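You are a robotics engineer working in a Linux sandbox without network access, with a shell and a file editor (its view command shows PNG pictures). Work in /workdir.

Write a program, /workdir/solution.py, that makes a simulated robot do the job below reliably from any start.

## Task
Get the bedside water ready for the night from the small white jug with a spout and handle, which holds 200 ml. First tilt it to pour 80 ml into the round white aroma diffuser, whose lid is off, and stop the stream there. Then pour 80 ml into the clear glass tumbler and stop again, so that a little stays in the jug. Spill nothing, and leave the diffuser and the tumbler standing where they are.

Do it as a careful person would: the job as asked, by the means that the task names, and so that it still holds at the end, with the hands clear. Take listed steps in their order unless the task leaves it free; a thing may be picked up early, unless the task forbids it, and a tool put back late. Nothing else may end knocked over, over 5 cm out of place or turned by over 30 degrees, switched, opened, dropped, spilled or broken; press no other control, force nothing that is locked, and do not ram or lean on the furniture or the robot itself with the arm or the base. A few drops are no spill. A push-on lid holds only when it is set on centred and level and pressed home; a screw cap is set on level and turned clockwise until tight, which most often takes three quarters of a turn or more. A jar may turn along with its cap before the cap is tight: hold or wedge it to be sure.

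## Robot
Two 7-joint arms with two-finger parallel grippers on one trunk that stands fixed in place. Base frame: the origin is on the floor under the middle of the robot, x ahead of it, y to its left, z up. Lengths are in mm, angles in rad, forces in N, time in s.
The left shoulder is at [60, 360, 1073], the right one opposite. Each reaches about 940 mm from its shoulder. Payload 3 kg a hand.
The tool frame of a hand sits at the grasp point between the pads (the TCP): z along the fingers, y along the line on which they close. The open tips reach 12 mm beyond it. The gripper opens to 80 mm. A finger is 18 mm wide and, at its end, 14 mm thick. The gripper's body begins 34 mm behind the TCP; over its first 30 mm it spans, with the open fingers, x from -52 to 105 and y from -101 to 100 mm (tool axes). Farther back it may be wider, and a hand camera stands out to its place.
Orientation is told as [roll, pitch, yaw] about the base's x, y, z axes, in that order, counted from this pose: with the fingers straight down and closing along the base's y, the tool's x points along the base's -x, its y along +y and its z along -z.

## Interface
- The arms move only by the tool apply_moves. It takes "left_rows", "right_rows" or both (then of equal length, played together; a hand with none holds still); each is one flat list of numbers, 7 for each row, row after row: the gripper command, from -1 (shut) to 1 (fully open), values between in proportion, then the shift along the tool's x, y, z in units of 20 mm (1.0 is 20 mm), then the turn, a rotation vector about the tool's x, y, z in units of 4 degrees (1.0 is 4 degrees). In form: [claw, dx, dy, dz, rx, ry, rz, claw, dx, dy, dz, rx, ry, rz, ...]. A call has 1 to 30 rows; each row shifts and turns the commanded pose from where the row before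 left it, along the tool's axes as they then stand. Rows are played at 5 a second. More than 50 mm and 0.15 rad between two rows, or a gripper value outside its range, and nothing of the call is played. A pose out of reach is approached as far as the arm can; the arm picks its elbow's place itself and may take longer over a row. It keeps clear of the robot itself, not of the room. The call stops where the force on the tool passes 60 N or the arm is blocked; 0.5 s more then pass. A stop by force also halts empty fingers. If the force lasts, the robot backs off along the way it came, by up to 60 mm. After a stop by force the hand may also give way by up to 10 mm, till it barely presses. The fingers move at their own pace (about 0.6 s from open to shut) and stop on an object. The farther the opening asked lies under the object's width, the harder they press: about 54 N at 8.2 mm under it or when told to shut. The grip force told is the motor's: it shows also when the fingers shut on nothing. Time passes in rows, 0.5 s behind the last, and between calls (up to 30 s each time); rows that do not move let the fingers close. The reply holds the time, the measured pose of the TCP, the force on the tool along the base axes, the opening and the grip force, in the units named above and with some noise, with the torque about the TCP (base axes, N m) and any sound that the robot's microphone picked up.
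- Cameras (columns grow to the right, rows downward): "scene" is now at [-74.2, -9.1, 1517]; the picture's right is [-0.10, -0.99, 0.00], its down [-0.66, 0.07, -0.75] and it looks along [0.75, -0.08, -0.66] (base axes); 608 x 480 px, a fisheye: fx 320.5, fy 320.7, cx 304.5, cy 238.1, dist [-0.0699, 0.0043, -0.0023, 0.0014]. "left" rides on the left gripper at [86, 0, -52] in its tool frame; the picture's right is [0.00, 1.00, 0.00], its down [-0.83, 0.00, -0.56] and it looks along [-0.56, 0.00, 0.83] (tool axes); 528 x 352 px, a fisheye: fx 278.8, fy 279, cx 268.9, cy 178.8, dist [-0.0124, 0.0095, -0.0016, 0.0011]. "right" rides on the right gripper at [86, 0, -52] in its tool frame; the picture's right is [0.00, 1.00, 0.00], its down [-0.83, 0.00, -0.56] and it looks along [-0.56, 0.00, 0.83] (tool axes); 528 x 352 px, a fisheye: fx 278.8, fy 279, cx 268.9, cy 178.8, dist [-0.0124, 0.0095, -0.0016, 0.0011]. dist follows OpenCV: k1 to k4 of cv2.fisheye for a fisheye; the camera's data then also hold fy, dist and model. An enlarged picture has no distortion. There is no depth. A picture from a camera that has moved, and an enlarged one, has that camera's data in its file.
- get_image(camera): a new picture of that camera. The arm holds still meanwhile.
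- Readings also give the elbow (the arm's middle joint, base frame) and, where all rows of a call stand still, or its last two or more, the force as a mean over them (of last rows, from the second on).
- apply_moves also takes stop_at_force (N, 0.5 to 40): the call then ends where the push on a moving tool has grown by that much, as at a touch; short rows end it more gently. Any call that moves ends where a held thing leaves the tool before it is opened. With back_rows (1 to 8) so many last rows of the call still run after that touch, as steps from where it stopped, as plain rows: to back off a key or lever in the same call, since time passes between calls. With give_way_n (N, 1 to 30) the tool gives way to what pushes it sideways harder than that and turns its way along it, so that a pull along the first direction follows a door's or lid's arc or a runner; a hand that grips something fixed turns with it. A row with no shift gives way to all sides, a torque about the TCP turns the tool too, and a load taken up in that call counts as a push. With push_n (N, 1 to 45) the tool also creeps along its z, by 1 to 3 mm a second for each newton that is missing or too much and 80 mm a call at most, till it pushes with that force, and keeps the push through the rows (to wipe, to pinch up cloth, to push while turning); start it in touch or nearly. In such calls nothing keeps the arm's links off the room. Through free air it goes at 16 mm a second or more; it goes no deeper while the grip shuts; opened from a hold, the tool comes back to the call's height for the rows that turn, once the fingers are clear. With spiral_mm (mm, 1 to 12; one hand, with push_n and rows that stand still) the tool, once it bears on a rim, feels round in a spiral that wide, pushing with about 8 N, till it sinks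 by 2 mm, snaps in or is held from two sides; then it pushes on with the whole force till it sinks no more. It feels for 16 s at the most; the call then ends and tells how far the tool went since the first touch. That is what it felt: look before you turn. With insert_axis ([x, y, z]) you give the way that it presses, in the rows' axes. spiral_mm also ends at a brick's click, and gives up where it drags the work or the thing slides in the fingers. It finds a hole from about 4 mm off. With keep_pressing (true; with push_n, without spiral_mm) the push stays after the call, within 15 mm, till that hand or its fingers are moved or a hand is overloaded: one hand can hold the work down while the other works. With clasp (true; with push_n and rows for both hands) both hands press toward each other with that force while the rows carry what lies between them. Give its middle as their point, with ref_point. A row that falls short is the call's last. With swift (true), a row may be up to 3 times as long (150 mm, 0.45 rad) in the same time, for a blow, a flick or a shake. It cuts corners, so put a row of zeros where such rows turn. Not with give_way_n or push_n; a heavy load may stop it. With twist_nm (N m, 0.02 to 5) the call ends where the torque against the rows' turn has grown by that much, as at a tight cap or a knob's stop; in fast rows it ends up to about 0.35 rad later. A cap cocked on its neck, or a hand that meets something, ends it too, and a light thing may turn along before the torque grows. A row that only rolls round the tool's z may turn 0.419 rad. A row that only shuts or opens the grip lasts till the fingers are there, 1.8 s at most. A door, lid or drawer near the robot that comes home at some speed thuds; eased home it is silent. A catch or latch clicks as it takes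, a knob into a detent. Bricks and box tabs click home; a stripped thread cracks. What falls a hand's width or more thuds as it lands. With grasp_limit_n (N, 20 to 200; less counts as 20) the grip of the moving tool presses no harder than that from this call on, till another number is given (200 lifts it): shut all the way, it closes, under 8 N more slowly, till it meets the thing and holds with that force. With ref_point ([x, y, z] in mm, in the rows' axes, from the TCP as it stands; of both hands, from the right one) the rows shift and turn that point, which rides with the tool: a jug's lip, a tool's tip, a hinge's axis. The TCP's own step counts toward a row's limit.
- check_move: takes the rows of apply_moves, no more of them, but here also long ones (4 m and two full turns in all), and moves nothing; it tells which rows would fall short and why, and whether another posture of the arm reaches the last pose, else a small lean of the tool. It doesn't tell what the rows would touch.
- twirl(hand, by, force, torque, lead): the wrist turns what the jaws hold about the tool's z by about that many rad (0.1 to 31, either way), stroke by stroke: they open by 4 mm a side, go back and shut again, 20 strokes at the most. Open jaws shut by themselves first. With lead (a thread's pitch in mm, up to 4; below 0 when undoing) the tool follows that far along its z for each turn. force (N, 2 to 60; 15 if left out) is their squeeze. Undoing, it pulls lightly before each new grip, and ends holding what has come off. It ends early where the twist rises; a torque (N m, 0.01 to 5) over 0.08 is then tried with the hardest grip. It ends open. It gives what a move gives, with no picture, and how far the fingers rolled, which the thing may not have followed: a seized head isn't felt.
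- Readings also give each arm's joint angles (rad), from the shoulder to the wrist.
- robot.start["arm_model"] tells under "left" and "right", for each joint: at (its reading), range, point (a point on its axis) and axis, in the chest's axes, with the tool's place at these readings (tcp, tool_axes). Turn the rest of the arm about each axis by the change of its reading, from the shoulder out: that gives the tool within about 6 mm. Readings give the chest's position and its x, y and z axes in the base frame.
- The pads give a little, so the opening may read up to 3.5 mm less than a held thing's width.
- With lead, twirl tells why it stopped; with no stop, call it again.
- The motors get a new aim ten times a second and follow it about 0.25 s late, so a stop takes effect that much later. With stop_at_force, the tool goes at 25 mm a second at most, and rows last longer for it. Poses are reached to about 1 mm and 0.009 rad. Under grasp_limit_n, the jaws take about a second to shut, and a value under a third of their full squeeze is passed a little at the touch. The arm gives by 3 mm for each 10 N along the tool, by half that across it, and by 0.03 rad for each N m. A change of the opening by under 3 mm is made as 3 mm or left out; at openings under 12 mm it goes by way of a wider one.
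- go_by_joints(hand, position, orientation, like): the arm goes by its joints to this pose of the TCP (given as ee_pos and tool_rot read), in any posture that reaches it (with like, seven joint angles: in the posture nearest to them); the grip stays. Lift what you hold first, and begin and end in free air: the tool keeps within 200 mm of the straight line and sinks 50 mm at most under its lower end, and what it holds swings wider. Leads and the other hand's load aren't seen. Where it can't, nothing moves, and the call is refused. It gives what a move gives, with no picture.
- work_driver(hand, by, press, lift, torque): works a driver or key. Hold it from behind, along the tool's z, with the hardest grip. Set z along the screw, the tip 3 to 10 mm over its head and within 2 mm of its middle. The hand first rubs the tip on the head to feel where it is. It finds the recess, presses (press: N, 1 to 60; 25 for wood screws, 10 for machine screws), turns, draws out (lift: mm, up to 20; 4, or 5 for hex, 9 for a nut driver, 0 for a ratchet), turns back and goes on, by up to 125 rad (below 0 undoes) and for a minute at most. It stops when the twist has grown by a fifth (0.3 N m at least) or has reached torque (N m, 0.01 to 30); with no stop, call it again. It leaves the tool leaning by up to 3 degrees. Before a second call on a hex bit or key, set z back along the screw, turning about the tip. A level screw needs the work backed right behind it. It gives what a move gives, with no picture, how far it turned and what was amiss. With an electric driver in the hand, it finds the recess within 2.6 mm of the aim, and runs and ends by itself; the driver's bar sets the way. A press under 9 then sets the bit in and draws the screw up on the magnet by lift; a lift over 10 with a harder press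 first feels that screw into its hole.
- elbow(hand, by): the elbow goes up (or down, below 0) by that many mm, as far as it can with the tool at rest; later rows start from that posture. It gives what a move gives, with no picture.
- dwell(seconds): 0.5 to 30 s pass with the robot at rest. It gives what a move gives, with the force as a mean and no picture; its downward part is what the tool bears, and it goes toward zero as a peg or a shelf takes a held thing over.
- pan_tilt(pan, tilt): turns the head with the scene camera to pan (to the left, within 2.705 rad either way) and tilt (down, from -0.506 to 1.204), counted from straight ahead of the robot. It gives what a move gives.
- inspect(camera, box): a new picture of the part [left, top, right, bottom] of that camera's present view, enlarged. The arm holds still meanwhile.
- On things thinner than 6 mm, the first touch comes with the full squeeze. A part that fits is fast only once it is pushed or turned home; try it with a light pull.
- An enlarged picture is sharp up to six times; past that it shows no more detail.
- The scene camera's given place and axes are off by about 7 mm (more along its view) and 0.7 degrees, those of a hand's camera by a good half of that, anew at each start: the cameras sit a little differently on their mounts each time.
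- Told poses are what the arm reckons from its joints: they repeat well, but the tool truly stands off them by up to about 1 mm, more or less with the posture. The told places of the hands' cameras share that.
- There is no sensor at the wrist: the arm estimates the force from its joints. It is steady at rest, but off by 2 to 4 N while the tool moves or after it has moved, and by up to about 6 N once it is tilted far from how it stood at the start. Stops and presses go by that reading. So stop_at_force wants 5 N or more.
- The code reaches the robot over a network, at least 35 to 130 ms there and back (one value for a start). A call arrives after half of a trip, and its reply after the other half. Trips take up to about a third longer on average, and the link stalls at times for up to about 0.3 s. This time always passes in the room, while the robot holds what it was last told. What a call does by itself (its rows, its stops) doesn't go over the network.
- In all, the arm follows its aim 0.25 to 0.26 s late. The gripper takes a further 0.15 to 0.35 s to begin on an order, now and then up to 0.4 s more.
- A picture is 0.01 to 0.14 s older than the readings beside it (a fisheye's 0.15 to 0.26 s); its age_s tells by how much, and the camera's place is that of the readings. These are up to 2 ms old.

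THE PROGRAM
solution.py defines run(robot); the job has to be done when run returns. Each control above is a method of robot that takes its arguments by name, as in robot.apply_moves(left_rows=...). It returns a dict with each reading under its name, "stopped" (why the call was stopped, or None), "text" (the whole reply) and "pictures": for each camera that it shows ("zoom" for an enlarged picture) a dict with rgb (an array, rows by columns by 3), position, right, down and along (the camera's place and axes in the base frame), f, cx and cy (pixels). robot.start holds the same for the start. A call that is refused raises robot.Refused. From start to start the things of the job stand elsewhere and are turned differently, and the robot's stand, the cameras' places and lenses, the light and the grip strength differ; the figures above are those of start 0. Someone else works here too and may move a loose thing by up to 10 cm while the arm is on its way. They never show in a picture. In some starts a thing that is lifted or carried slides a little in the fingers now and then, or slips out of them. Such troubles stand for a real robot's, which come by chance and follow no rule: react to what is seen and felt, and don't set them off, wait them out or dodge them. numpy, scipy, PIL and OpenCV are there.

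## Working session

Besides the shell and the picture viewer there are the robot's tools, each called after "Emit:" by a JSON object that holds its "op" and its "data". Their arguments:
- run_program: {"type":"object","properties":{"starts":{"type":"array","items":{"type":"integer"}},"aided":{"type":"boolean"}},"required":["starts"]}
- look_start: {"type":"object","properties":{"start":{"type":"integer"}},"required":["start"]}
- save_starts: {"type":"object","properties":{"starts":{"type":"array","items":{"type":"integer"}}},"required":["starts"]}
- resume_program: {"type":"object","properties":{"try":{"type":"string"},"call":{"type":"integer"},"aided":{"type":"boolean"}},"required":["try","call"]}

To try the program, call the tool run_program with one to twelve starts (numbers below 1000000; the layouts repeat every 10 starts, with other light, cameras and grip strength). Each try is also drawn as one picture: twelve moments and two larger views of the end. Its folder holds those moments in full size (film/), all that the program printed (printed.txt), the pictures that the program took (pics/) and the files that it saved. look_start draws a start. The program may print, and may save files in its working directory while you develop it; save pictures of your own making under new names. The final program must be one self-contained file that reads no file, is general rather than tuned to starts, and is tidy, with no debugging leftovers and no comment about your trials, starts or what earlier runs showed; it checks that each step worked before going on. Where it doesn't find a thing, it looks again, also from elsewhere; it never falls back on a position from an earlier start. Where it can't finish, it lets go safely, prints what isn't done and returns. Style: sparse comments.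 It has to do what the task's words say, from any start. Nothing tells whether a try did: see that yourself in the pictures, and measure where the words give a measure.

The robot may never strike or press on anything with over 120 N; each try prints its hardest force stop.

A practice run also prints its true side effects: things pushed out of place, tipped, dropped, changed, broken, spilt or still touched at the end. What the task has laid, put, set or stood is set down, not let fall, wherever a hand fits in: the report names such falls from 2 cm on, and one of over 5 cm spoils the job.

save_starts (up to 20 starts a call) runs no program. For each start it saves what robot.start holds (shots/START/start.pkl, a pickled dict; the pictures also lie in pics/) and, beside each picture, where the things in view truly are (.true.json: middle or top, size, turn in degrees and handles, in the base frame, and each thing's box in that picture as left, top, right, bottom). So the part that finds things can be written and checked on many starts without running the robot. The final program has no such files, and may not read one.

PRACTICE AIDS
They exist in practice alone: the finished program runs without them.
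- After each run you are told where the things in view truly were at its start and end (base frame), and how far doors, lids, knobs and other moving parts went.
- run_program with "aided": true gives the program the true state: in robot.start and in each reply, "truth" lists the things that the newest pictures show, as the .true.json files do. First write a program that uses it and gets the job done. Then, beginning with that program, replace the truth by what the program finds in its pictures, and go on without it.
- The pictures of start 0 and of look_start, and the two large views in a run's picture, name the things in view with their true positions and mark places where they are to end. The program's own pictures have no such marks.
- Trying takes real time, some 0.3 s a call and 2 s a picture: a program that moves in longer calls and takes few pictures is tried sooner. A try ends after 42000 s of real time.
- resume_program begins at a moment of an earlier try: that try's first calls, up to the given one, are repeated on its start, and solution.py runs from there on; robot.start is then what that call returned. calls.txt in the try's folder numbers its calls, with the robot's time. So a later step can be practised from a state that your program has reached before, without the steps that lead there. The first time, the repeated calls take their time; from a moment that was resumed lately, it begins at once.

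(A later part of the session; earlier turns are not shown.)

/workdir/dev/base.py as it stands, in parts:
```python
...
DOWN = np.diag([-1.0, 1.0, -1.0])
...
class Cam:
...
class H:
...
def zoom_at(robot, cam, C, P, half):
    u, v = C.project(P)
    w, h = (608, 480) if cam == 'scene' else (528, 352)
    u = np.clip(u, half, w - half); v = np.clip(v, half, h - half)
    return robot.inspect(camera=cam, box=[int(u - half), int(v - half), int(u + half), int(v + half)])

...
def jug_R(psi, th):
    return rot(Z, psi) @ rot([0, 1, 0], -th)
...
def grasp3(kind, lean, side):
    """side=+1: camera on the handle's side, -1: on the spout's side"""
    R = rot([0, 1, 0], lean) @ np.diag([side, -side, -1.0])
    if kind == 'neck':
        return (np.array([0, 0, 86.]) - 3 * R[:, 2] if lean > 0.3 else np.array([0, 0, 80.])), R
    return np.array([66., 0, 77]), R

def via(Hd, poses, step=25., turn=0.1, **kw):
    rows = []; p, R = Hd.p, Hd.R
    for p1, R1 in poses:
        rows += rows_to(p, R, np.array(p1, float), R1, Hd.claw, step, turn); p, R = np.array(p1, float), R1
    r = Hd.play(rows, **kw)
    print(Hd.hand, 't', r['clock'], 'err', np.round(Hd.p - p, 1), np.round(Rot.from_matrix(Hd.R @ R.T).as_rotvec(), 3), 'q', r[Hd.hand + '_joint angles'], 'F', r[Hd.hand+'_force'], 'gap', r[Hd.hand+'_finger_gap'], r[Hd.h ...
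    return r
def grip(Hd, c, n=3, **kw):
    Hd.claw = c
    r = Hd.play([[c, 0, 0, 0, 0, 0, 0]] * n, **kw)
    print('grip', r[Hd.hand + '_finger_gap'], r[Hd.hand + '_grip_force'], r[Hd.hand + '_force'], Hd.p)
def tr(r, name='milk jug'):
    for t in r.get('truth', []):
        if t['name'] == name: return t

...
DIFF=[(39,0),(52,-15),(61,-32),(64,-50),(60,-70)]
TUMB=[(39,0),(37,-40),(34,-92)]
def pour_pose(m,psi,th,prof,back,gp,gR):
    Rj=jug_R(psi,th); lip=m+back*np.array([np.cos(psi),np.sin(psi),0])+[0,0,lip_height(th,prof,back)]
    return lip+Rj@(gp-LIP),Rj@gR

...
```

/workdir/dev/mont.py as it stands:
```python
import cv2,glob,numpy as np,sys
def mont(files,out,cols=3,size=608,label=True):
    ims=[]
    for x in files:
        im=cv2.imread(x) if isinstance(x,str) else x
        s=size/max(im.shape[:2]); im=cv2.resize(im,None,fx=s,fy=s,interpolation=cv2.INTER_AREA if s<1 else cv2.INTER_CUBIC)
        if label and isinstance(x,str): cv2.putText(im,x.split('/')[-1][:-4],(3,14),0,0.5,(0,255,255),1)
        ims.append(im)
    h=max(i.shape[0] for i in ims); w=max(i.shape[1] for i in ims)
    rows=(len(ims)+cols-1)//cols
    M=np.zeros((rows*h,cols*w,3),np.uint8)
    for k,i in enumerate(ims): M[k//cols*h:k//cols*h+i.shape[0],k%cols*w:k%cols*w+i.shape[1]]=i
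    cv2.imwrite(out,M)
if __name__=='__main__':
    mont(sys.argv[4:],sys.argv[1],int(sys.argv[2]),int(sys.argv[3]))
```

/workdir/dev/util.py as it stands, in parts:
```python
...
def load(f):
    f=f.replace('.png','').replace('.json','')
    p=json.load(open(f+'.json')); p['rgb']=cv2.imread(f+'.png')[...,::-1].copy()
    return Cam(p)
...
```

View /tmp/m.png

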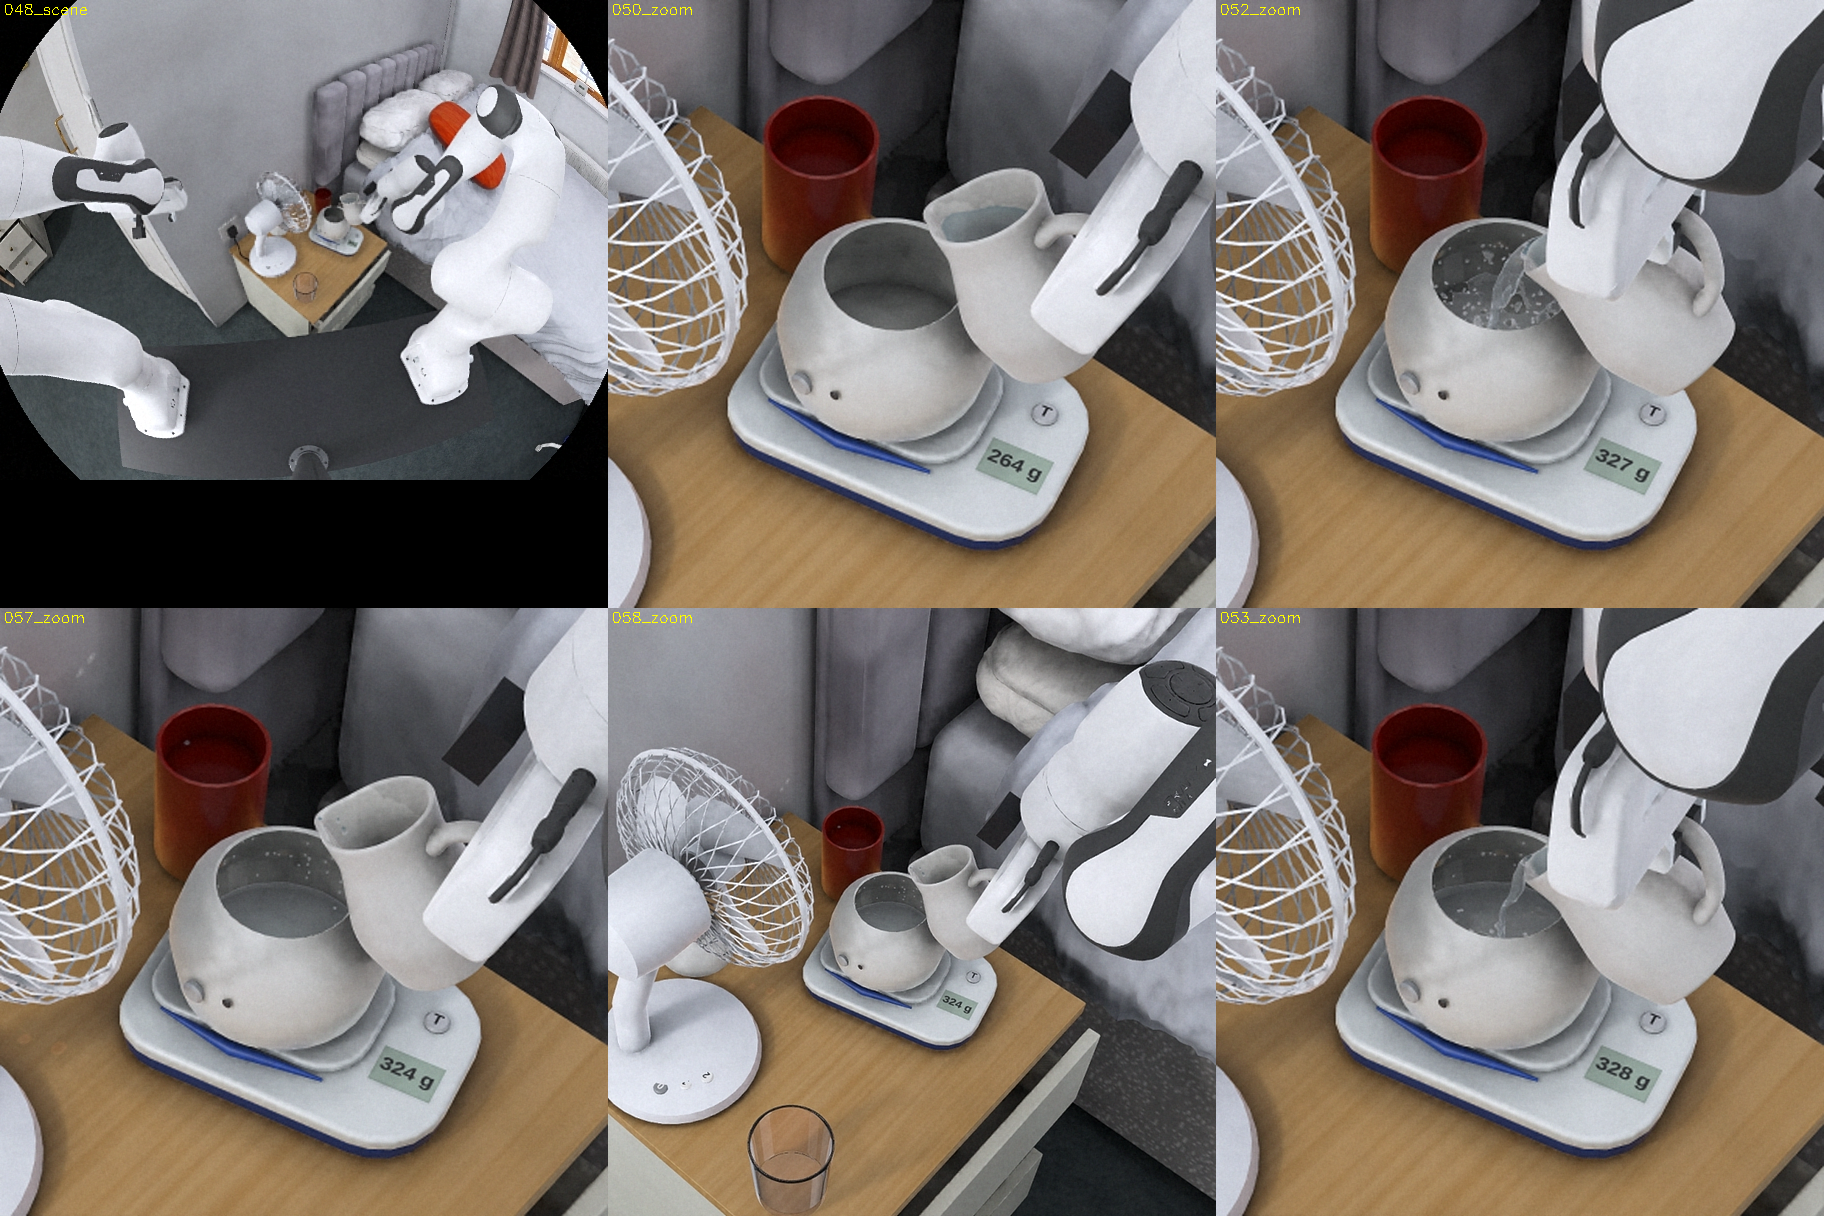

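```bash
cd /workdir && python3 dev/mont.py /tmp/m.png 3 640 runs/006_start0/pics/{009,011,026,028,031,040}_right.png runs/005_start0/pics/{006_right,007_zoom,011_right}.png; python3 - <<'E'
import pickle,numpy as np
for s in range(20):
    st=pickle.load(open(f'/workdir/shots/{s}/start.pkl','rb'))
    print(s,st['left_ee_pos'],st['left_tool_rot'],st['right_ee_pos'],st['right_tool_rot'],st['head pan, tilt'],st['chest position'])
E
```

```text
0 [525.7, 5.1, 916.2] [0.0, 0.0, 0.0] [538.8, -398.8, 858.5] [0.0, 0.0, -0.002] [-0.101, 0.721] [0.1, 0.1, 1073.1]
1 [526.5, 189.6, 879.0] [0.0, 0.0, 0.0] [646.1, -232.2, 943.1] [0.0, -0.002, 0.0] [0.663, 0.983] [-0.2, 0.0, 1073.2]
2 [496.6, 258.8, 894.1] [0.0, 0.0, 0.0] [500.3, -252.2, 872.7] [0.0, 0.0, -0.002] [-0.67, 1.201] [-0.1, -0.1, 1073.0]
3 [579.0, 194.8, 858.1] [0.0, -0.002, 0.0] [562.3, -219.9, 918.8] [0.0, 0.0, 0.0] [0.173, 1.002] [-0.2, -0.0, 1073.1]
4 [614.7, 179.7, 954.5] [0.0, -0.002, 0.0] [627.5, -268.2, 931.8] [0.0, 0.0, 0.0] [-0.564, 1.201] [-0.0, 0.1, 1073.0]
5 [565.1, 172.7, 931.0] [0.0, 0.0, 0.002] [550.5, -410.7, 878.6] [0.0, 0.0, 0.0] [0.482, 1.201] [-0.0, -0.1, 1073.0]
6 [615.6, 197.1, 856.4] [0.0, 0.0, 0.0] [496.4, -217.4, 943.4] [0.0, 0.002, -0.002] [0.55, 1.105] [0.0, 0.1, 1072.9]
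7 [552.5, 90.4, 928.5] [0.0, 0.0, 0.0] [524.2, -427.7, 938.2] [0.0, 0.0, 0.002] [-0.579, 1.026] [-0.1, -0.1, 1072.8]
8 [523.2, 249.5, 929.8] [0.0, 0.0, 0.0] [543.4, -172.4, 873.2] [0.0, 0.0, 0.0] [-0.099, 0.677] [0.1, -0.2, 1073.2]
9 [521.4, 204.3, 892.3] [0.0, 0.0, 0.0] [579.7, -312.6, 922.7] [0.0, 0.0, 0.0] [0.494, 0.684] [0.1, 0.1, 1072.9]
10 [575.5, 37.6, 923.7] [0.0, 0.0, 0.0] [440.3, -345.6, 918.8] [0.0, 0.002, 0.0] [-0.522, 1.169] [0.0, 0.0, 1073.0]
11 [468.5, 274.9, 905.5] [0.001, 0.002, 0.0] [586.7, -209.5, 860.5] [0.0, 0.0, -0.001] [0.019, 1.047] [0.1, 0.0, 1073.0]
12 [502.4, 225.3, 928.6] [0.0, 0.004, -0.005] [601.9, -209.2, 937.7] [0.0, 0.0, 0.0] [0.033, 0.902] [0.1, 0.1, 1073.2]
13 [501.1, 216.8, 890.2] [0.0, 0.0, 0.0] [509.2, -218.3, 899.1] [0.0, 0.002, 0.002] [-0.719, 1.201] [-0.1, -0.2, 1073.0]
14 [496.0, 148.0, 916.5] [0.0, 0.0, 0.0] [600.5, -226.7, 869.3] [0.0, 0.002, 0.0] [0.29, 1.122] [0.0, -0.1, 1072.9]
15 [613.0, 117.3, 885.7] [0.0, 0.0, 0.0] [591.7, -323.9, 909.9] [0.0, -0.002, 0.0] [0.297, 1.033] [-0.2, 0.0, 1073.0]
16 [546.5, 227.0, 876.2] [0.0, -0.002, -0.003] [537.6, -221.3, 862.8] [0.0, -0.002, -0.002] [0.424, 1.016] [-0.0, -0.0, 1072.9]
17 [552.4, 175.7, 944.7] [0.0, 0.0, 0.0] [578.3, -361.6, 890.5] [0.0, 0.0, 0.0] [0.518, 1.201] [-0.1, 0.0, 1072.9]
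18 [486.9, 276.1, 876.7] [0.0, 0.0, 0.0] [632.8, -238.0, 892.8] [0.0, 0.0, 0.0] [0.216, 1.201] [-0.1, -0.0, 1072.9]
19 [506.1, 239.5, 919.4] [0.0, 0.0, 0.0] [525.4, -210.8, 924.2] [0.0, 0.0, 0.0] [-0.188, 0.672] [0.1, 0.1, 1073.1]
```

View /tmp/m.png

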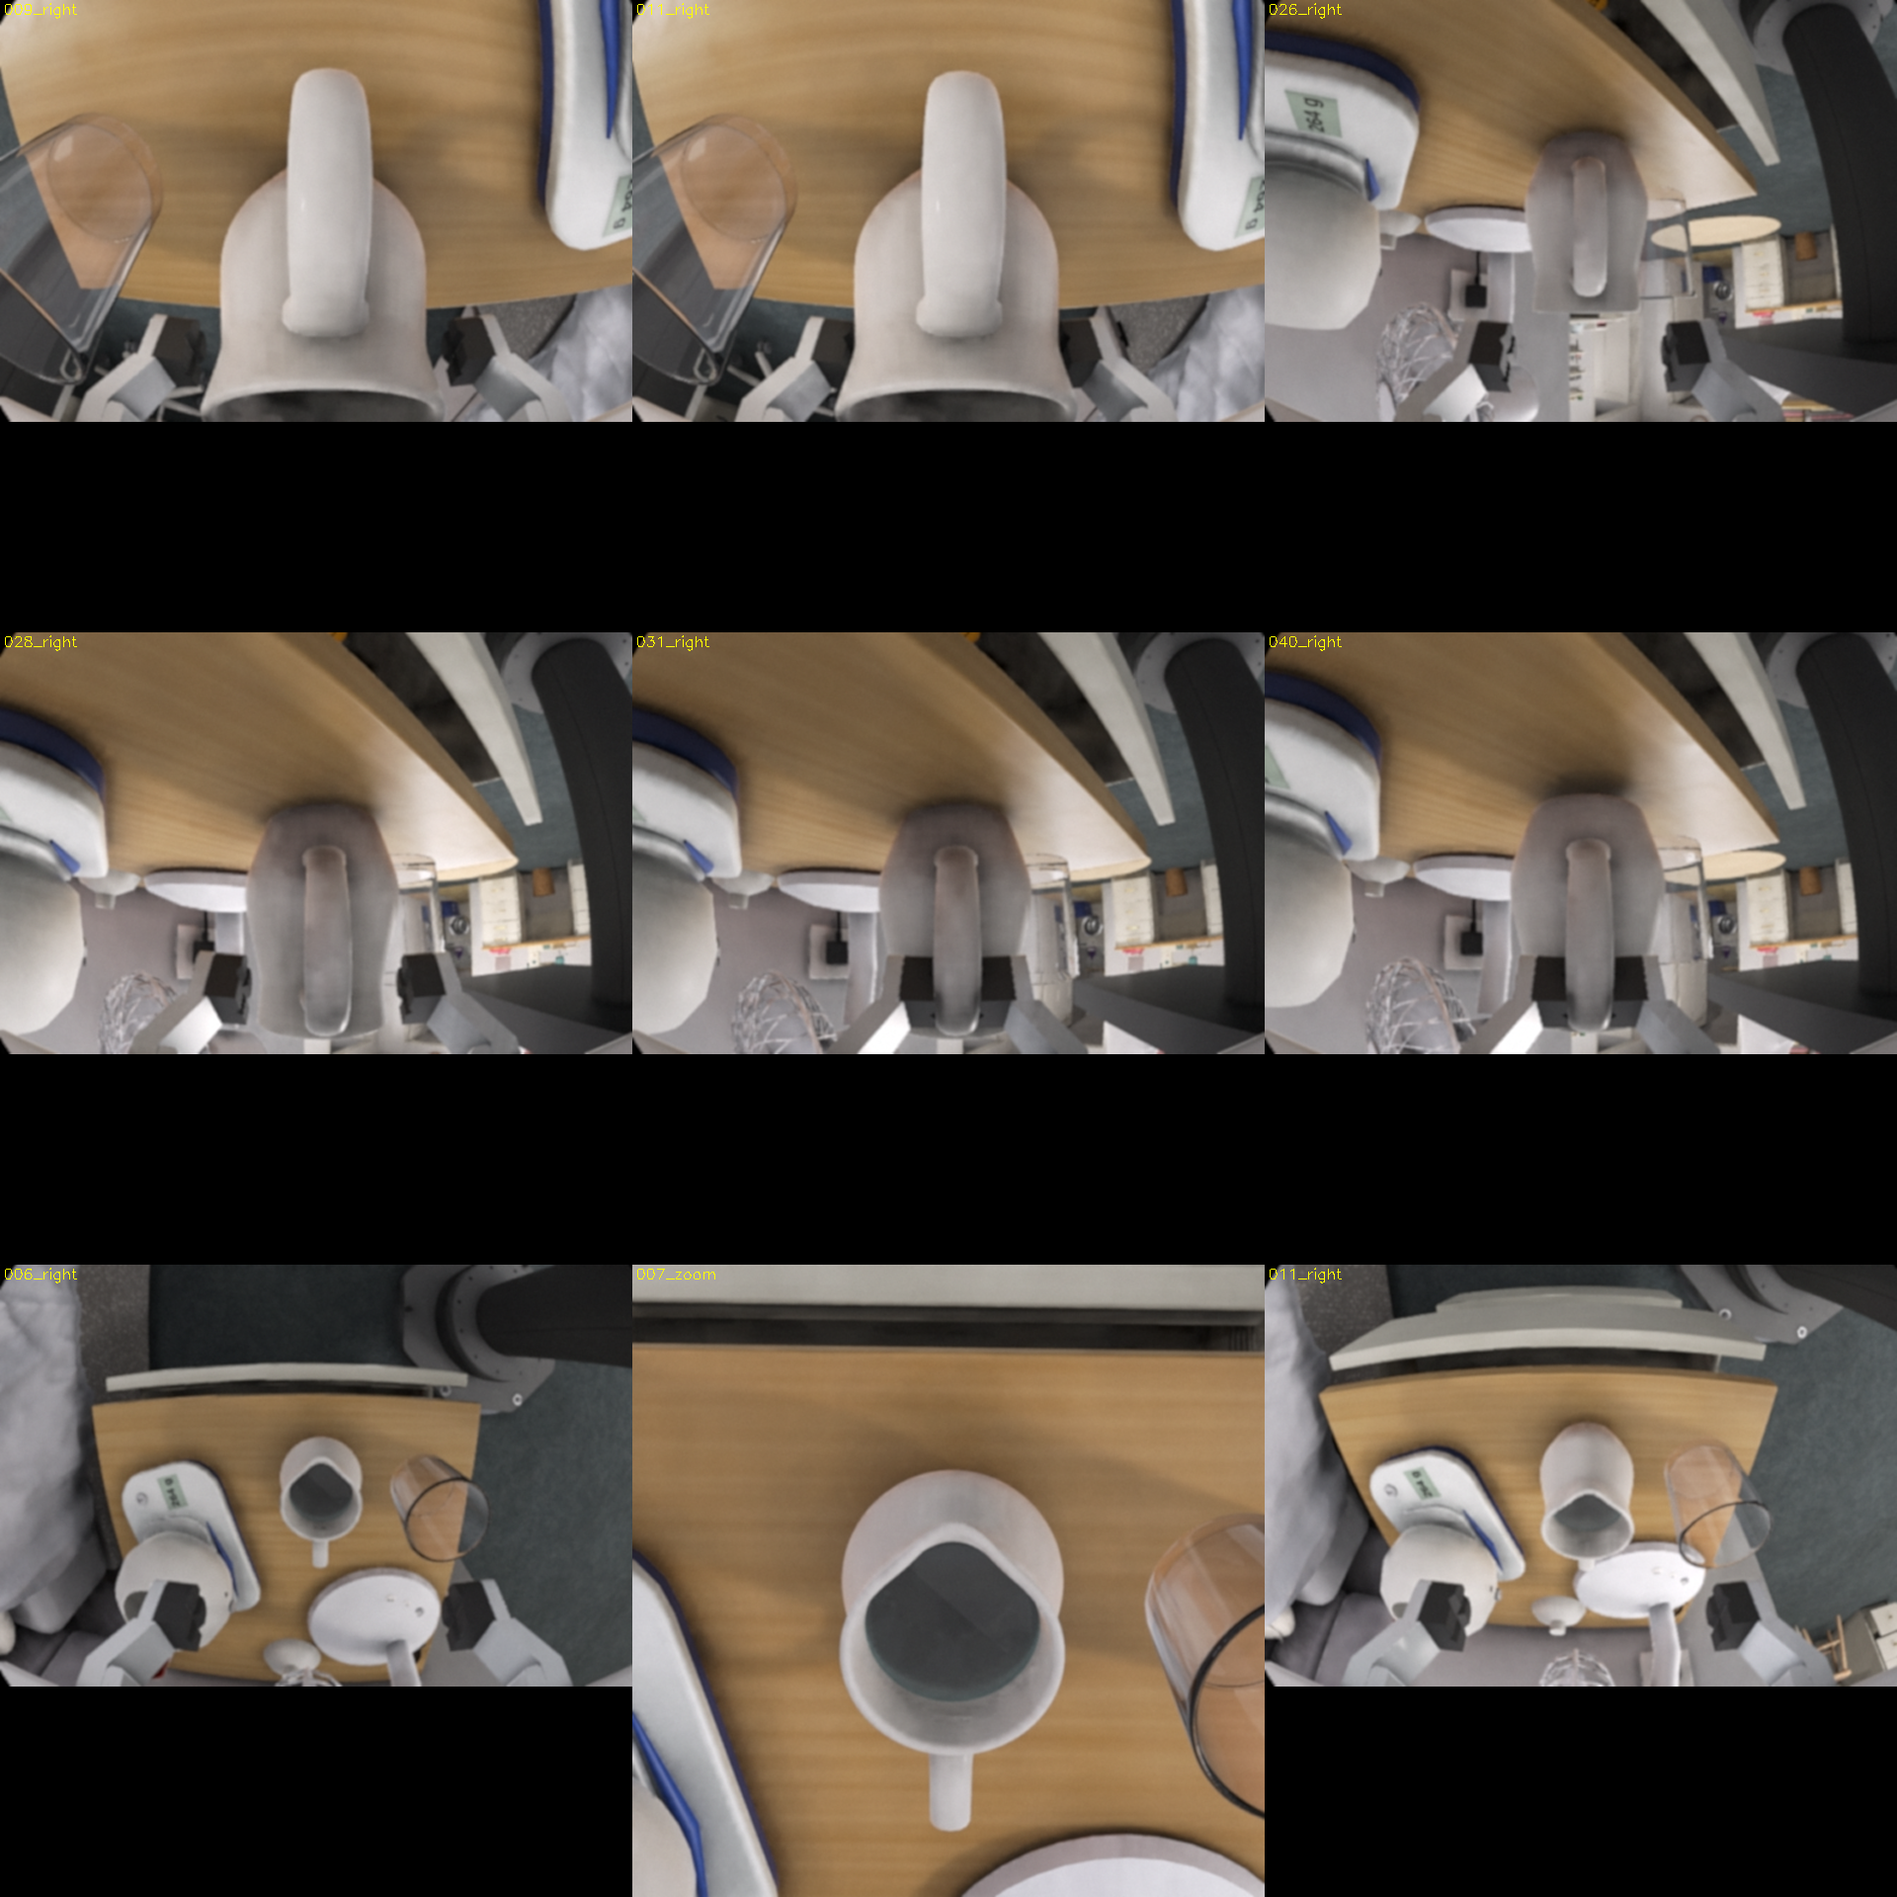

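```bash
cd /workdir && df -h . | tail -1 && cat > dev/e6.py <<'E'
LOG=[]
class Ctx: pass
def run(robot):
    try: main(robot)
    finally: pickle.dump(LOG,open('log.pkl','wb'))
def main(robot):
    s=robot.start
    Rh=H(robot,'right'); Lh=H(robot,'left'); T={}
    def keep(tag,r,key):
        p=dict(r['pictures'][key]); p['rgb']=cv2.imencode('.png',p['rgb'])[1]
        for t in r.get('truth',[]): T[t['name']]=t
        LOG.append(dict(tag=tag,pic=p,truth=r.get('truth'),right=(Rh.p,Rh.R),left=(Lh.p,Lh.R),clock=Rh.r['clock'],gap=Rh.r['right_finger_gap']))
        j=tr(r); t=tr(r,'tumbler'); d=tr(r,'aroma diffuser')
        print('PIC',tag,round(time.time()%1e5),j and (j['centre'],j['yaw'],j['tilt']),t and t['centre'],d and d['centre'])
        return Cam(r['pictures'][key])
    def snap(tag,cam): return keep(tag+':'+cam,robot.get_image(camera=cam),cam)
    def zoom(tag,cam,C,P,half): return keep(tag+':'+cam+':zoom',zoom_at(robot,cam,C,P,half),'zoom')
    def jug():
        j=T['milk jug']; ja=np.radians(j['yaw'])
        return np.r_[np.array(j['centre'][:2])-20*np.array([np.cos(ja),np.sin(ja)]),tz],ja
    for h,p in((Lh,[400,330,960]),(Rh,[400,-400,960])):
        via(h,[(np.r_[h.p[:2],960],DOWN),(p,DOWN)],step=45)
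    robot.pan_tilt(pan=-0.1,tilt=0.95)
    HC=snap('park','scene')
    ty=np.radians(T['desk fan']['yaw']); tz=T['milk jug']['foot_top_z'][0]
    u=np.array([np.cos(ty),np.sin(ty),0]); v=np.cross(Z,u); O=np.r_[T['desk fan']['centre'][:2],tz]
    W=lambda a,b,c:O+a*u+b*v+c*Z
    tool=lambda a:jug_R(ty+np.radians(a),0)@np.diag([1.,-1,-1])
    top=lambda n:np.r_[T[n]['centre'][:2],T[n]['foot_top_z'][1]]
    zoom('table','scene',HC,[520,-50,540],110)
    zoom('front','scene',HC,W(-190,-20,50),50)
    zoom('diff','scene',HC,W(-130,-230,70),50)
    via(Rh,[(W(-220,-250,400),tool(180)),(W(-200,-240,260),tool(180))],step=40)
    C=snap('B','right'); zoom('B','right',C,W(-160,-230,60),90)
    via(Rh,[(W(-260,-70,230),tool(180))],step=40)
    C=snap('A','right'); ax,ja=jug(); zoom('A','right',C,ax+[0,0,70],70)
    for _ in range(3):
        ax,ja=jug(); ha=(np.degrees(ja-ty)+90)%360-90
        ca=ha+180 if ha<90 else ha
        via(Rh,[(ax-30*u+[0,0,175],tool(ca))],step=40)
        C=snap('C','right')
        if np.linalg.norm(jug()[0]-ax)>4: print('MOVED'); continue
        via(Rh,[(ax+[0,0,125],tool(ca))],step=25)
        C=snap('D','right')
        if np.linalg.norm(jug()[0]-ax)>4: print('MOVED'); continue
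        break
    home,hha,hca=ax,ha,ca
    stage=W(-230,-80,0)
    def carry(a,ca,b,cb):
        via(Rh,[(a+[0,0,80],tool(ca))],step=15)
        grip(Rh,-1,4); snap('neck','right')
        via(Rh,[(a+[0,0,87],tool(ca))],step=7)
        if (b-a)@u<0: via(Rh,[(b+[0,0,87],tool(ca))]+[(b+[0,0,87],tool(x)) for x in np.linspace(ca,cb,4)[1:]],step=8,turn=.13)
        else: via(Rh,[(a+[0,0,87],tool(x)) for x in np.linspace(ca,cb,4)[1:]]+[(b+[0,0,87],tool(cb))],step=8,turn=.13)
        snap('neck2','right')
        via(Rh,[(b+[0,0,80],tool(cb))],step=4)
        grip(Rh,1,3)
        via(Rh,[(b+[0,0,125],tool(cb)),(b-50*u+[0,0,190],tool(cb))],step=30)
    cb=(ca+228-ha)%360
    carry(ax,ca,stage,cb)
    snap('E','right')
    via(Rh,[(stage-50*u+[0,0,190],tool(x)) for x in np.linspace(cb,228,4)[1:]],turn=.145)
    snap('E2','right'); zoom('E2','scene',HC,stage+[0,0,50],50)
    gp,gR=grasp3('handle',np.radians(40),1)
    for _ in range(3):
        ax,ja=jug(); Rj=jug_R(ja,0); p=ax+Rj@gp; R=Rj@gR
        Rh.claw=0.2
        via(Rh,[(p-R[:,2]*70+[0,0,30],R),(p-R[:,2]*50,R)])
        C=snap('F','right')
        if np.linalg.norm(jug()[0]-ax)>4: print('MOVED'); continue
        break
    via(Rh,[(p,R)],step=15)
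    grip(Rh,-1,4)
    def both(tag,P):
        C=snap(tag,'right'); keep(tag+':right:zoom',robot.inspect(camera='right',box=[164,120,374,330]),'zoom'); zoom(tag,'scene',HC,P,55)
        j=T['milk jug']; print('   lean',round(np.degrees(np.arccos(-Rh.R[2,2]))+j['tilt'],1),'centre in tool',np.round(Rh.R.T@(j['centre']-Rh.p),1))
    both('G0',ax+[0,0,50])
    via(Rh,[(p+[0,0,12],R)],step=6)
    both('G1',ax+[0,0,60])
    via(Rh,[(p+[0,0,150],R)],step=15)
    both('G2',ax+[0,0,200])
    m=top('aroma diffuser'); psi=ty+np.radians(195)
    P=pour_pose(m,psi,np.radians(3),DIFF,14,gp,gR)
    via(Rh,[(P[0]+[0,0,25],P[1])],step=15,turn=.06)
    both('G3',m+[0,0,30])
    m=top('tumbler'); psi=ty+np.radians(225)
    P2=pour_pose(m,psi,np.radians(3),TUMB,14,gp,gR)
    via(Rh,[(np.r_[P2[0][:2],P[0][2]+25],P2[1]),(P2[0]+[0,0,25],P2[1])],step=15,turn=.06)
    both('G4',m+[0,0,30])
    via(Rh,[(p+[0,0,150],R),(p+[0,0,30],R)],step=15,turn=.06)
    both('G5',ax+[0,0,70])
    lean=np.arccos(-Rh.R[2,2])+np.radians(T['milk jug']['tilt'])
    gp,gR=grasp3('handle',lean,1); R=Rj@gR
    via(Rh,[(p+[0,0,12],R),(p,R)],step=4,turn=.04)
    grip(Rh,.2,3)
    via(Rh,[(p-R[:,2]*50,R),(p-R[:,2]*70+[0,0,30],R)])
    Rh.claw=1
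    via(Rh,[(stage-50*u+[0,0,190],tool(228))])
    snap('H','right')
    ax,ja=jug(); ha=np.degrees(ja-ty)%360
    cb2=cb+ha-228
    via(Rh,[(ax-50*u+[0,0,190],tool(x)) for x in np.linspace(228,cb2,4)[1:]]+[(ax+[0,0,125],tool(cb2))],turn=.145)
    snap('I','right')
    carry(ax,cb2,home,hca)
    snap('end','right')
E
cat dev/base.py dev/e6.py > solution.py
```

```text
/dev/vda        252G  1.5G   80G   2% /
```

Emit:
{"op": "run_program", "data": {"starts": [21,22,23], "aided": true}}

```text
start 21: the program crashed; ended at 5 s after 4 calls; force stops 0; side effects: none; picture: runs/010_start21/film.png
truly, at the start (base frame, mm): milk jug middle [428.0, 13.0, 550.0], turned -136.0 degrees; aroma diffuser middle [619.0, -37.0, 576.0], turned -134.0 degrees; tumbler middle [317.0, 66.0, 546.0], turned -58.0 degrees; fan head middle [576.0, 154.0, 722.0], turned to -0.0 degrees (shut 0.0, open 25.0); fan rotor middle [589.0, 142.0, 722.0], turned to -0.0 degrees (shut 0.0, open 360.0); desk fan plug middle [581.0, 344.0, 590.0], turned -44.0 degrees; desk fan middle [519.0, 191.0, 589.0], turned 46.0 degrees; fan off button middle [462.0, 204.0, 523.0], slid to -0.0 (shut 0.0, open 3.0); desk fan cord middle [545.0, 317.0, 516.0]; fan high button middle [474.0, 158.0, 523.0], slid to -0.0 (shut 0.0, open 3.0); parcel scale tare button middle [592.0, -129.0, 524.0], slid to -0.0 (shut 0.0, open 3.0); parcel scale middle [601.0, -52.0, 515.0], turned -120.0 degrees
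truly, at the end (base frame, mm): milk jug middle [428.0, 13.0, 550.0], turned -136.0 degrees; aroma diffuser middle [619.0, -37.0, 576.0], turned -134.0 degrees; tumbler middle [317.0, 66.0, 546.0], turned -58.0 degrees; fan head middle [576.0, 154.0, 722.0], turned to -0.0 degrees (shut 0.0, open 25.0); fan rotor middle [589.0, 142.0, 722.0], turned to -0.0 degrees (shut 0.0, open 360.0); pendant light switch rocker middle [435.0, 568.0, 1243.0], turned to -7.0 degrees (shut -7.0, open 7.0); desk fan plug middle [581.0, 344.0, 590.0], turned -44.0 degrees
truly, parts that move: fan head turns from 0 (shut) to 25 (open) degrees: -0 at the start, -0 to -0 on the way, -0 at the end; fan rotor turns from 0 (shut) to 360 (open) degrees: -0 at the start, -0 to -0 on the way, -0 at the end; fan off button slides from 0 (shut) to 3 (open) mm: -0 at the start, -0 to -0 on the way, -0 at the end; fan high button slides from 0 (shut) to 3 (open) mm: -0 at the start, -0 to -0 on the way, -0 at the end; parcel scale tare button slides from 0 (shut) to 3 (open) mm: -0 at the start, -0 to -0 on the way, -0 at the end; pendant light switch rocker turns from -7 (shut) to 7 (open) degrees: -7 at the start, -7 to -7 on the way, -7 at the end
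left t 1.4 err [-0.9 -0.3  0.1] [-0.002 -0.003 -0.   ] q [0.056, -0.473, 0.035, 2.866, 0.028, 0.744, 0.068] F [0.7, -0.1, 0.7] gap 80.1 0.0
right t 3.4 err [-0.3 -0.1 -0.3] [ 0.004 -0.002  0.002] q [0.044, -0.471, -0.182, 2.859, -0.113, 0.749, -0.038] F [-0.4, -1.9, -1.0] gap 80.1 0.0
PIC park:scene 39879 ([428.0, 13.0, 550.0], -136.0, 0) [317.0, 66.0, 546.0] [619.0, -37.0, 576.0]
Traceback (most recent call last):
  File "solution.py", line 192, in run
    try: main(robot)
         ~~~~^^^^^^^
  File "solution.py", line 213, in main
    ty=np.radians(T['desk fan']['yaw']); tz=T['milk jug']['foot_top_z'][0]
                  ~^^^^^^^^^^^^
KeyError: 'desk fan'

start 22: the program crashed; ended at 5 s after 4 calls; force stops 0; side effects: none; picture: runs/010_start22/film.png
truly, at the start (base frame, mm): milk jug middle [437.0, -14.0, 554.0], turned 41.0 degrees; aroma diffuser middle [614.0, -64.0, 580.0], turned -139.0 degrees; tumbler middle [346.0, 59.0, 550.0], turned -73.0 degrees; fan head middle [589.0, 130.0, 726.0], turned to -0.0 degrees (shut 0.0, open 25.0); fan rotor middle [601.0, 116.0, 726.0], turned to -0.0 degrees (shut 0.0, open 360.0); desk fan plug middle [612.0, 318.0, 594.0], turned -49.0 degrees; desk fan middle [536.0, 172.0, 592.0], turned 41.0 degrees; parcel scale tare button middle [578.0, -154.0, 528.0], slid to -0.0 (shut 0.0, open 3.0); desk fan cord middle [574.0, 295.0, 520.0]; fan off button middle [481.0, 190.0, 527.0], slid to -0.0 (shut 0.0, open 3.0); fan low button middle [483.0, 165.0, 527.0], slid to -0.0 (shut 0.0, open 3.0); fan high button middle [488.0, 144.0, 527.0], slid to -0.0 (shut 0.0, open 3.0); aroma diffuser power button middle [579.0, -10.0, 580.0], slid to -0.0 (shut 0.0, open 3.0); diffuser lid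 middle [676.0, 141.0, 524.0], turned -139.0 degrees; plush cushion middle [808.0, -694.0, 800.0]; parcel scale middle [595.0, -78.0, 519.0], turned -125.0 degrees
truly, at the end (base frame, mm): milk jug middle [437.0, -14.0, 554.0], turned 41.0 degrees; aroma diffuser middle [614.0, -64.0, 580.0], turned -139.0 degrees; tumbler middle [346.0, 59.0, 550.0], turned -73.0 degrees; fan head middle [589.0, 130.0, 726.0], turned to -0.0 degrees (shut 0.0, open 25.0); pendant light switch rocker middle [488.0, 555.0, 1247.0], turned to -7.0 degrees (shut -7.0, open 7.0); fan rotor middle [601.0, 116.0, 726.0], turned to -0.0 degrees (shut 0.0, open 360.0); desk fan plug middle [612.0, 318.0, 594.0], turned -49.0 degrees
truly, parts that move: fan head turns from 0 (shut) to 25 (open) degrees: -0 at the start, -0 to -0 on the way, -0 at the end; fan rotor turns from 0 (shut) to 360 (open) degrees: -0 at the start, -0 to -0 on the way, -0 at the end; parcel scale tare button slides from 0 (shut) to 3 (open) mm: -0 at the start, -0 to -0 on the way, -0 at the end; fan off button slides from 0 (shut) to 3 (open) mm: -0 at the start, -0 to -0 on the way, -0 at the end; fan low button slides from 0 (shut) to 3 (open) mm: -0 at the start, -0 to -0 on the way, -0 at the end; fan high button slides from 0 (shut) to 3 (open) mm: -0 at the start, -0 to -0 on the way, -0 at the end; aroma diffuser power button slides from 0 (shut) to 3 (open) mm: -0 at the start, -0 to -0 on the way, -0 at the end; pendant light switch rocker turns from -7 (shut) to 7 (open) degrees: -7 at the start, -7 to -7 on the way, -7 at the end
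left t 2.0 err [ 0.2 -0.9 -0.2] [-0.002 -0.002 -0.   ] q [0.051, -0.466, 0.044, 2.861, 0.031, 0.745, 0.066] F [-0.9, -0.4, 1.5] gap 80.0 0.1
right t 4.2 err [0.2 0.  0.1] [ 0.002 -0.003  0.   ] q [-0.016, -0.468, -0.115, 2.859, -0.073, 0.744, -0.066] F [0.2, -0.4, -0.7] gap 80.0 0.1
PIC park:scene 39878 ([437.0, -14.0, 554.0], 41.0, 0) [346.0, 59.0, 550.0] [614.0, -64.0, 580.0]
Traceback (most recent call last):
  File "solution.py", line 192, in run
    try: main(robot)
         ~~~~^^^^^^^
  File "solution.py", line 213, in main
    ty=np.radians(T['desk fan']['yaw']); tz=T['milk jug']['foot_top_z'][0]
                  ~^^^^^^^^^^^^
KeyError: 'desk fan'

start 23: the program crashed; ended at 5 s after 4 calls; force stops 0; side effects: none; picture: runs/010_start23/film.png
truly, at the start (base frame, mm): milk jug middle [477.0, -36.0, 549.0], turned 41.0 degrees; aroma diffuser middle [654.0, -86.0, 575.0], turned -139.0 degrees; tumbler middle [402.0, 70.0, 545.0], turned -81.0 degrees; fan head middle [629.0, 108.0, 721.0], turned to -0.0 degrees (shut 0.0, open 25.0); fan rotor middle [641.0, 94.0, 721.0], turned to -0.0 degrees (shut 0.0, open 360.0); desk fan plug middle [652.0, 296.0, 590.0], turned -49.0 degrees; fan off button middle [520.0, 168.0, 523.0], slid to -0.0 (shut 0.0, open 3.0); desk fan middle [576.0, 150.0, 588.0], turned 41.0 degrees; fan high button middle [528.0, 122.0, 523.0], slid to -0.0 (shut 0.0, open 3.0); desk fan cord middle [614.0, 273.0, 516.0]; parcel scale tare button middle [618.0, -176.0, 524.0], slid to -0.0 (shut 0.0, open 3.0); diffuser lid middle [715.0, 119.0, 519.0], turned -139.0 degrees; parcel scale middle [634.0, -100.0, 515.0], turned -125.0 degrees
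truly, at the end (base frame, mm): milk jug middle [477.0, -36.0, 549.0], turned 41.0 degrees; aroma diffuser middle [654.0, -86.0, 575.0], turned -139.0 degrees; tumbler middle [402.0, 70.0, 545.0], turned -81.0 degrees; pendant light switch rocker middle [527.0, 533.0, 1243.0], turned to -7.0 degrees (shut -7.0, open 7.0); fan head middle [629.0, 108.0, 721.0], turned to -0.0 degrees (shut 0.0, open 25.0); fan rotor middle [641.0, 94.0, 721.0], turned to -0.0 degrees (shut 0.0, open 360.0); desk fan plug middle [652.0, 296.0, 590.0], turned -49.0 degrees
truly, parts that move: fan head turns from 0 (shut) to 25 (open) degrees: -0 at the start, -0 to -0 on the way, -0 at the end; fan rotor turns from 0 (shut) to 360 (open) degrees: -0 at the start, -0 to -0 on the way, -0 at the end; fan off button slides from 0 (shut) to 3 (open) mm: -0 at the start, -0 to -0 on the way, -0 at the end; fan high button slides from 0 (shut) to 3 (open) mm: -0 at the start, -0 to -0 on the way, -0 at the end; parcel scale tare button slides from 0 (shut) to 3 (open) mm: -0 at the start, -0 to -0 on the way, -0 at the end; pendant light switch rocker turns from -7 (shut) to 7 (open) degrees: -7 at the start, -7 to -7 on the way, -7 at the end
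left t 2.0 err [ 0.  -0.5  0.2] [-0.002 -0.004 -0.002] q [0.34, -0.485, -0.283, 2.859, -0.188, 0.756, 0.223] F [2.4, -0.3, -0.7] gap 80.0 0.1
right t 3.9 err [-0.6  0.3  0. ] [ 0.002 -0.005  0.   ] q [-0.017, -0.469, -0.112, 2.861, -0.072, 0.744, -0.066] F [1.2, 0.0, -1.5] gap 80.0 0.1
PIC park:scene 39880 ([477.0, -36.0, 549.0], 41.0, 0) [402.0, 70.0, 545.0] [654.0, -86.0, 575.0]
Traceback (most recent call last):
  File "solution.py", line 192, in run
    try: main(robot)
         ~~~~^^^^^^^
  File "solution.py", line 213, in main
    ty=np.radians(T['desk fan']['yaw']); tz=T['milk jug']['foot_top_z'][0]
                  ~^^^^^^^^^^^^
KeyError: 'desk fan'
```

```bash
cd /workdir && python3 - <<'E'
s=open('dev/e6.py').read()
s=s.replace("""for h,p in((Lh,[400,330,960]),(Rh,[400,-400,960])):
        via(h,[(np.r_[h.p[:2],960],DOWN),(p,DOWN)],step=45)""","""for h,p in((Lh,[430,190,1090]),(Rh,[460,-300,1060])):
        via(h,[(np.r_[h.p[:2],970],DOWN),(p,DOWN)],step=45)""")
s=s.replace("ty=np.radians(T['desk fan']['yaw'])","ty=np.radians(T['aroma diffuser']['yaw']+180)")
s=s.replace("O=np.r_[T['desk fan']['centre'][:2],tz]","O=np.r_[T['aroma diffuser']['centre'][:2],tz]+97*u+229*v")
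open('dev/e6.py','w').write(s)
b=open('dev/base.py').read()
b=b.replace("""    print(Hd.hand, 't', r['clock'], 'err', np.round(Hd.p - p, 1), np.round(Rot.from_matrix(Hd.R @ R.T).as_rotvec(), 3), 'q', r[Hd.hand + '_joint angles'], 'F', r[Hd.hand+'_force'], 'gap', r[Hd.hand+'_finger_gap'], r[Hd.hand+'_grip_force'])""",
"""    e, a = np.linalg.norm(Hd.p - p), np.linalg.norm(Rot.from_matrix(Hd.R @ R.T).as_rotvec())
    open('moves.txt', 'a').write(str((Hd.hand, r['clock'], np.round(Hd.p - p, 1), round(a, 3), r[Hd.hand + '_joint angles'], r[Hd.hand+'_force'], r[Hd.hand+'_finger_gap'])) + '\\n')
    if e > 2.5 or a > .02: print('ERR', r['clock'], round(e, 1), round(a, 3), r[Hd.hand + '_joint angles'])""")
b=b.replace("print('grip', r[Hd.hand + '_finger_gap'], r[Hd.hand + '_grip_force'], r[Hd.hand + '_force'], Hd.p)","print('grip', r[Hd.hand + '_finger_gap'], r[Hd.hand + '_grip_force'])")
open('dev/base.py','w').write(b)
s=open('dev/e6.py').read()
s=s.replace("        print('PIC',tag,round(time.time()%1e5),j and (j['centre'],j['yaw'],j['tilt']),t and t['centre'],d and d['centre'])\n",
"        open('moves.txt','a').write(str(('PIC',tag,round(time.time()%1e5),j and (j['centre'],j['yaw'],j['tilt']),t and t['centre'],d and d['centre']))+'\\n')\n")
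s=s.replace("print('   lean',","print(tag,'lean',")
open('dev/e6.py','w').write(s)
E
cat dev/base.py dev/e6.py > solution.py
```

```text
(no output)
```

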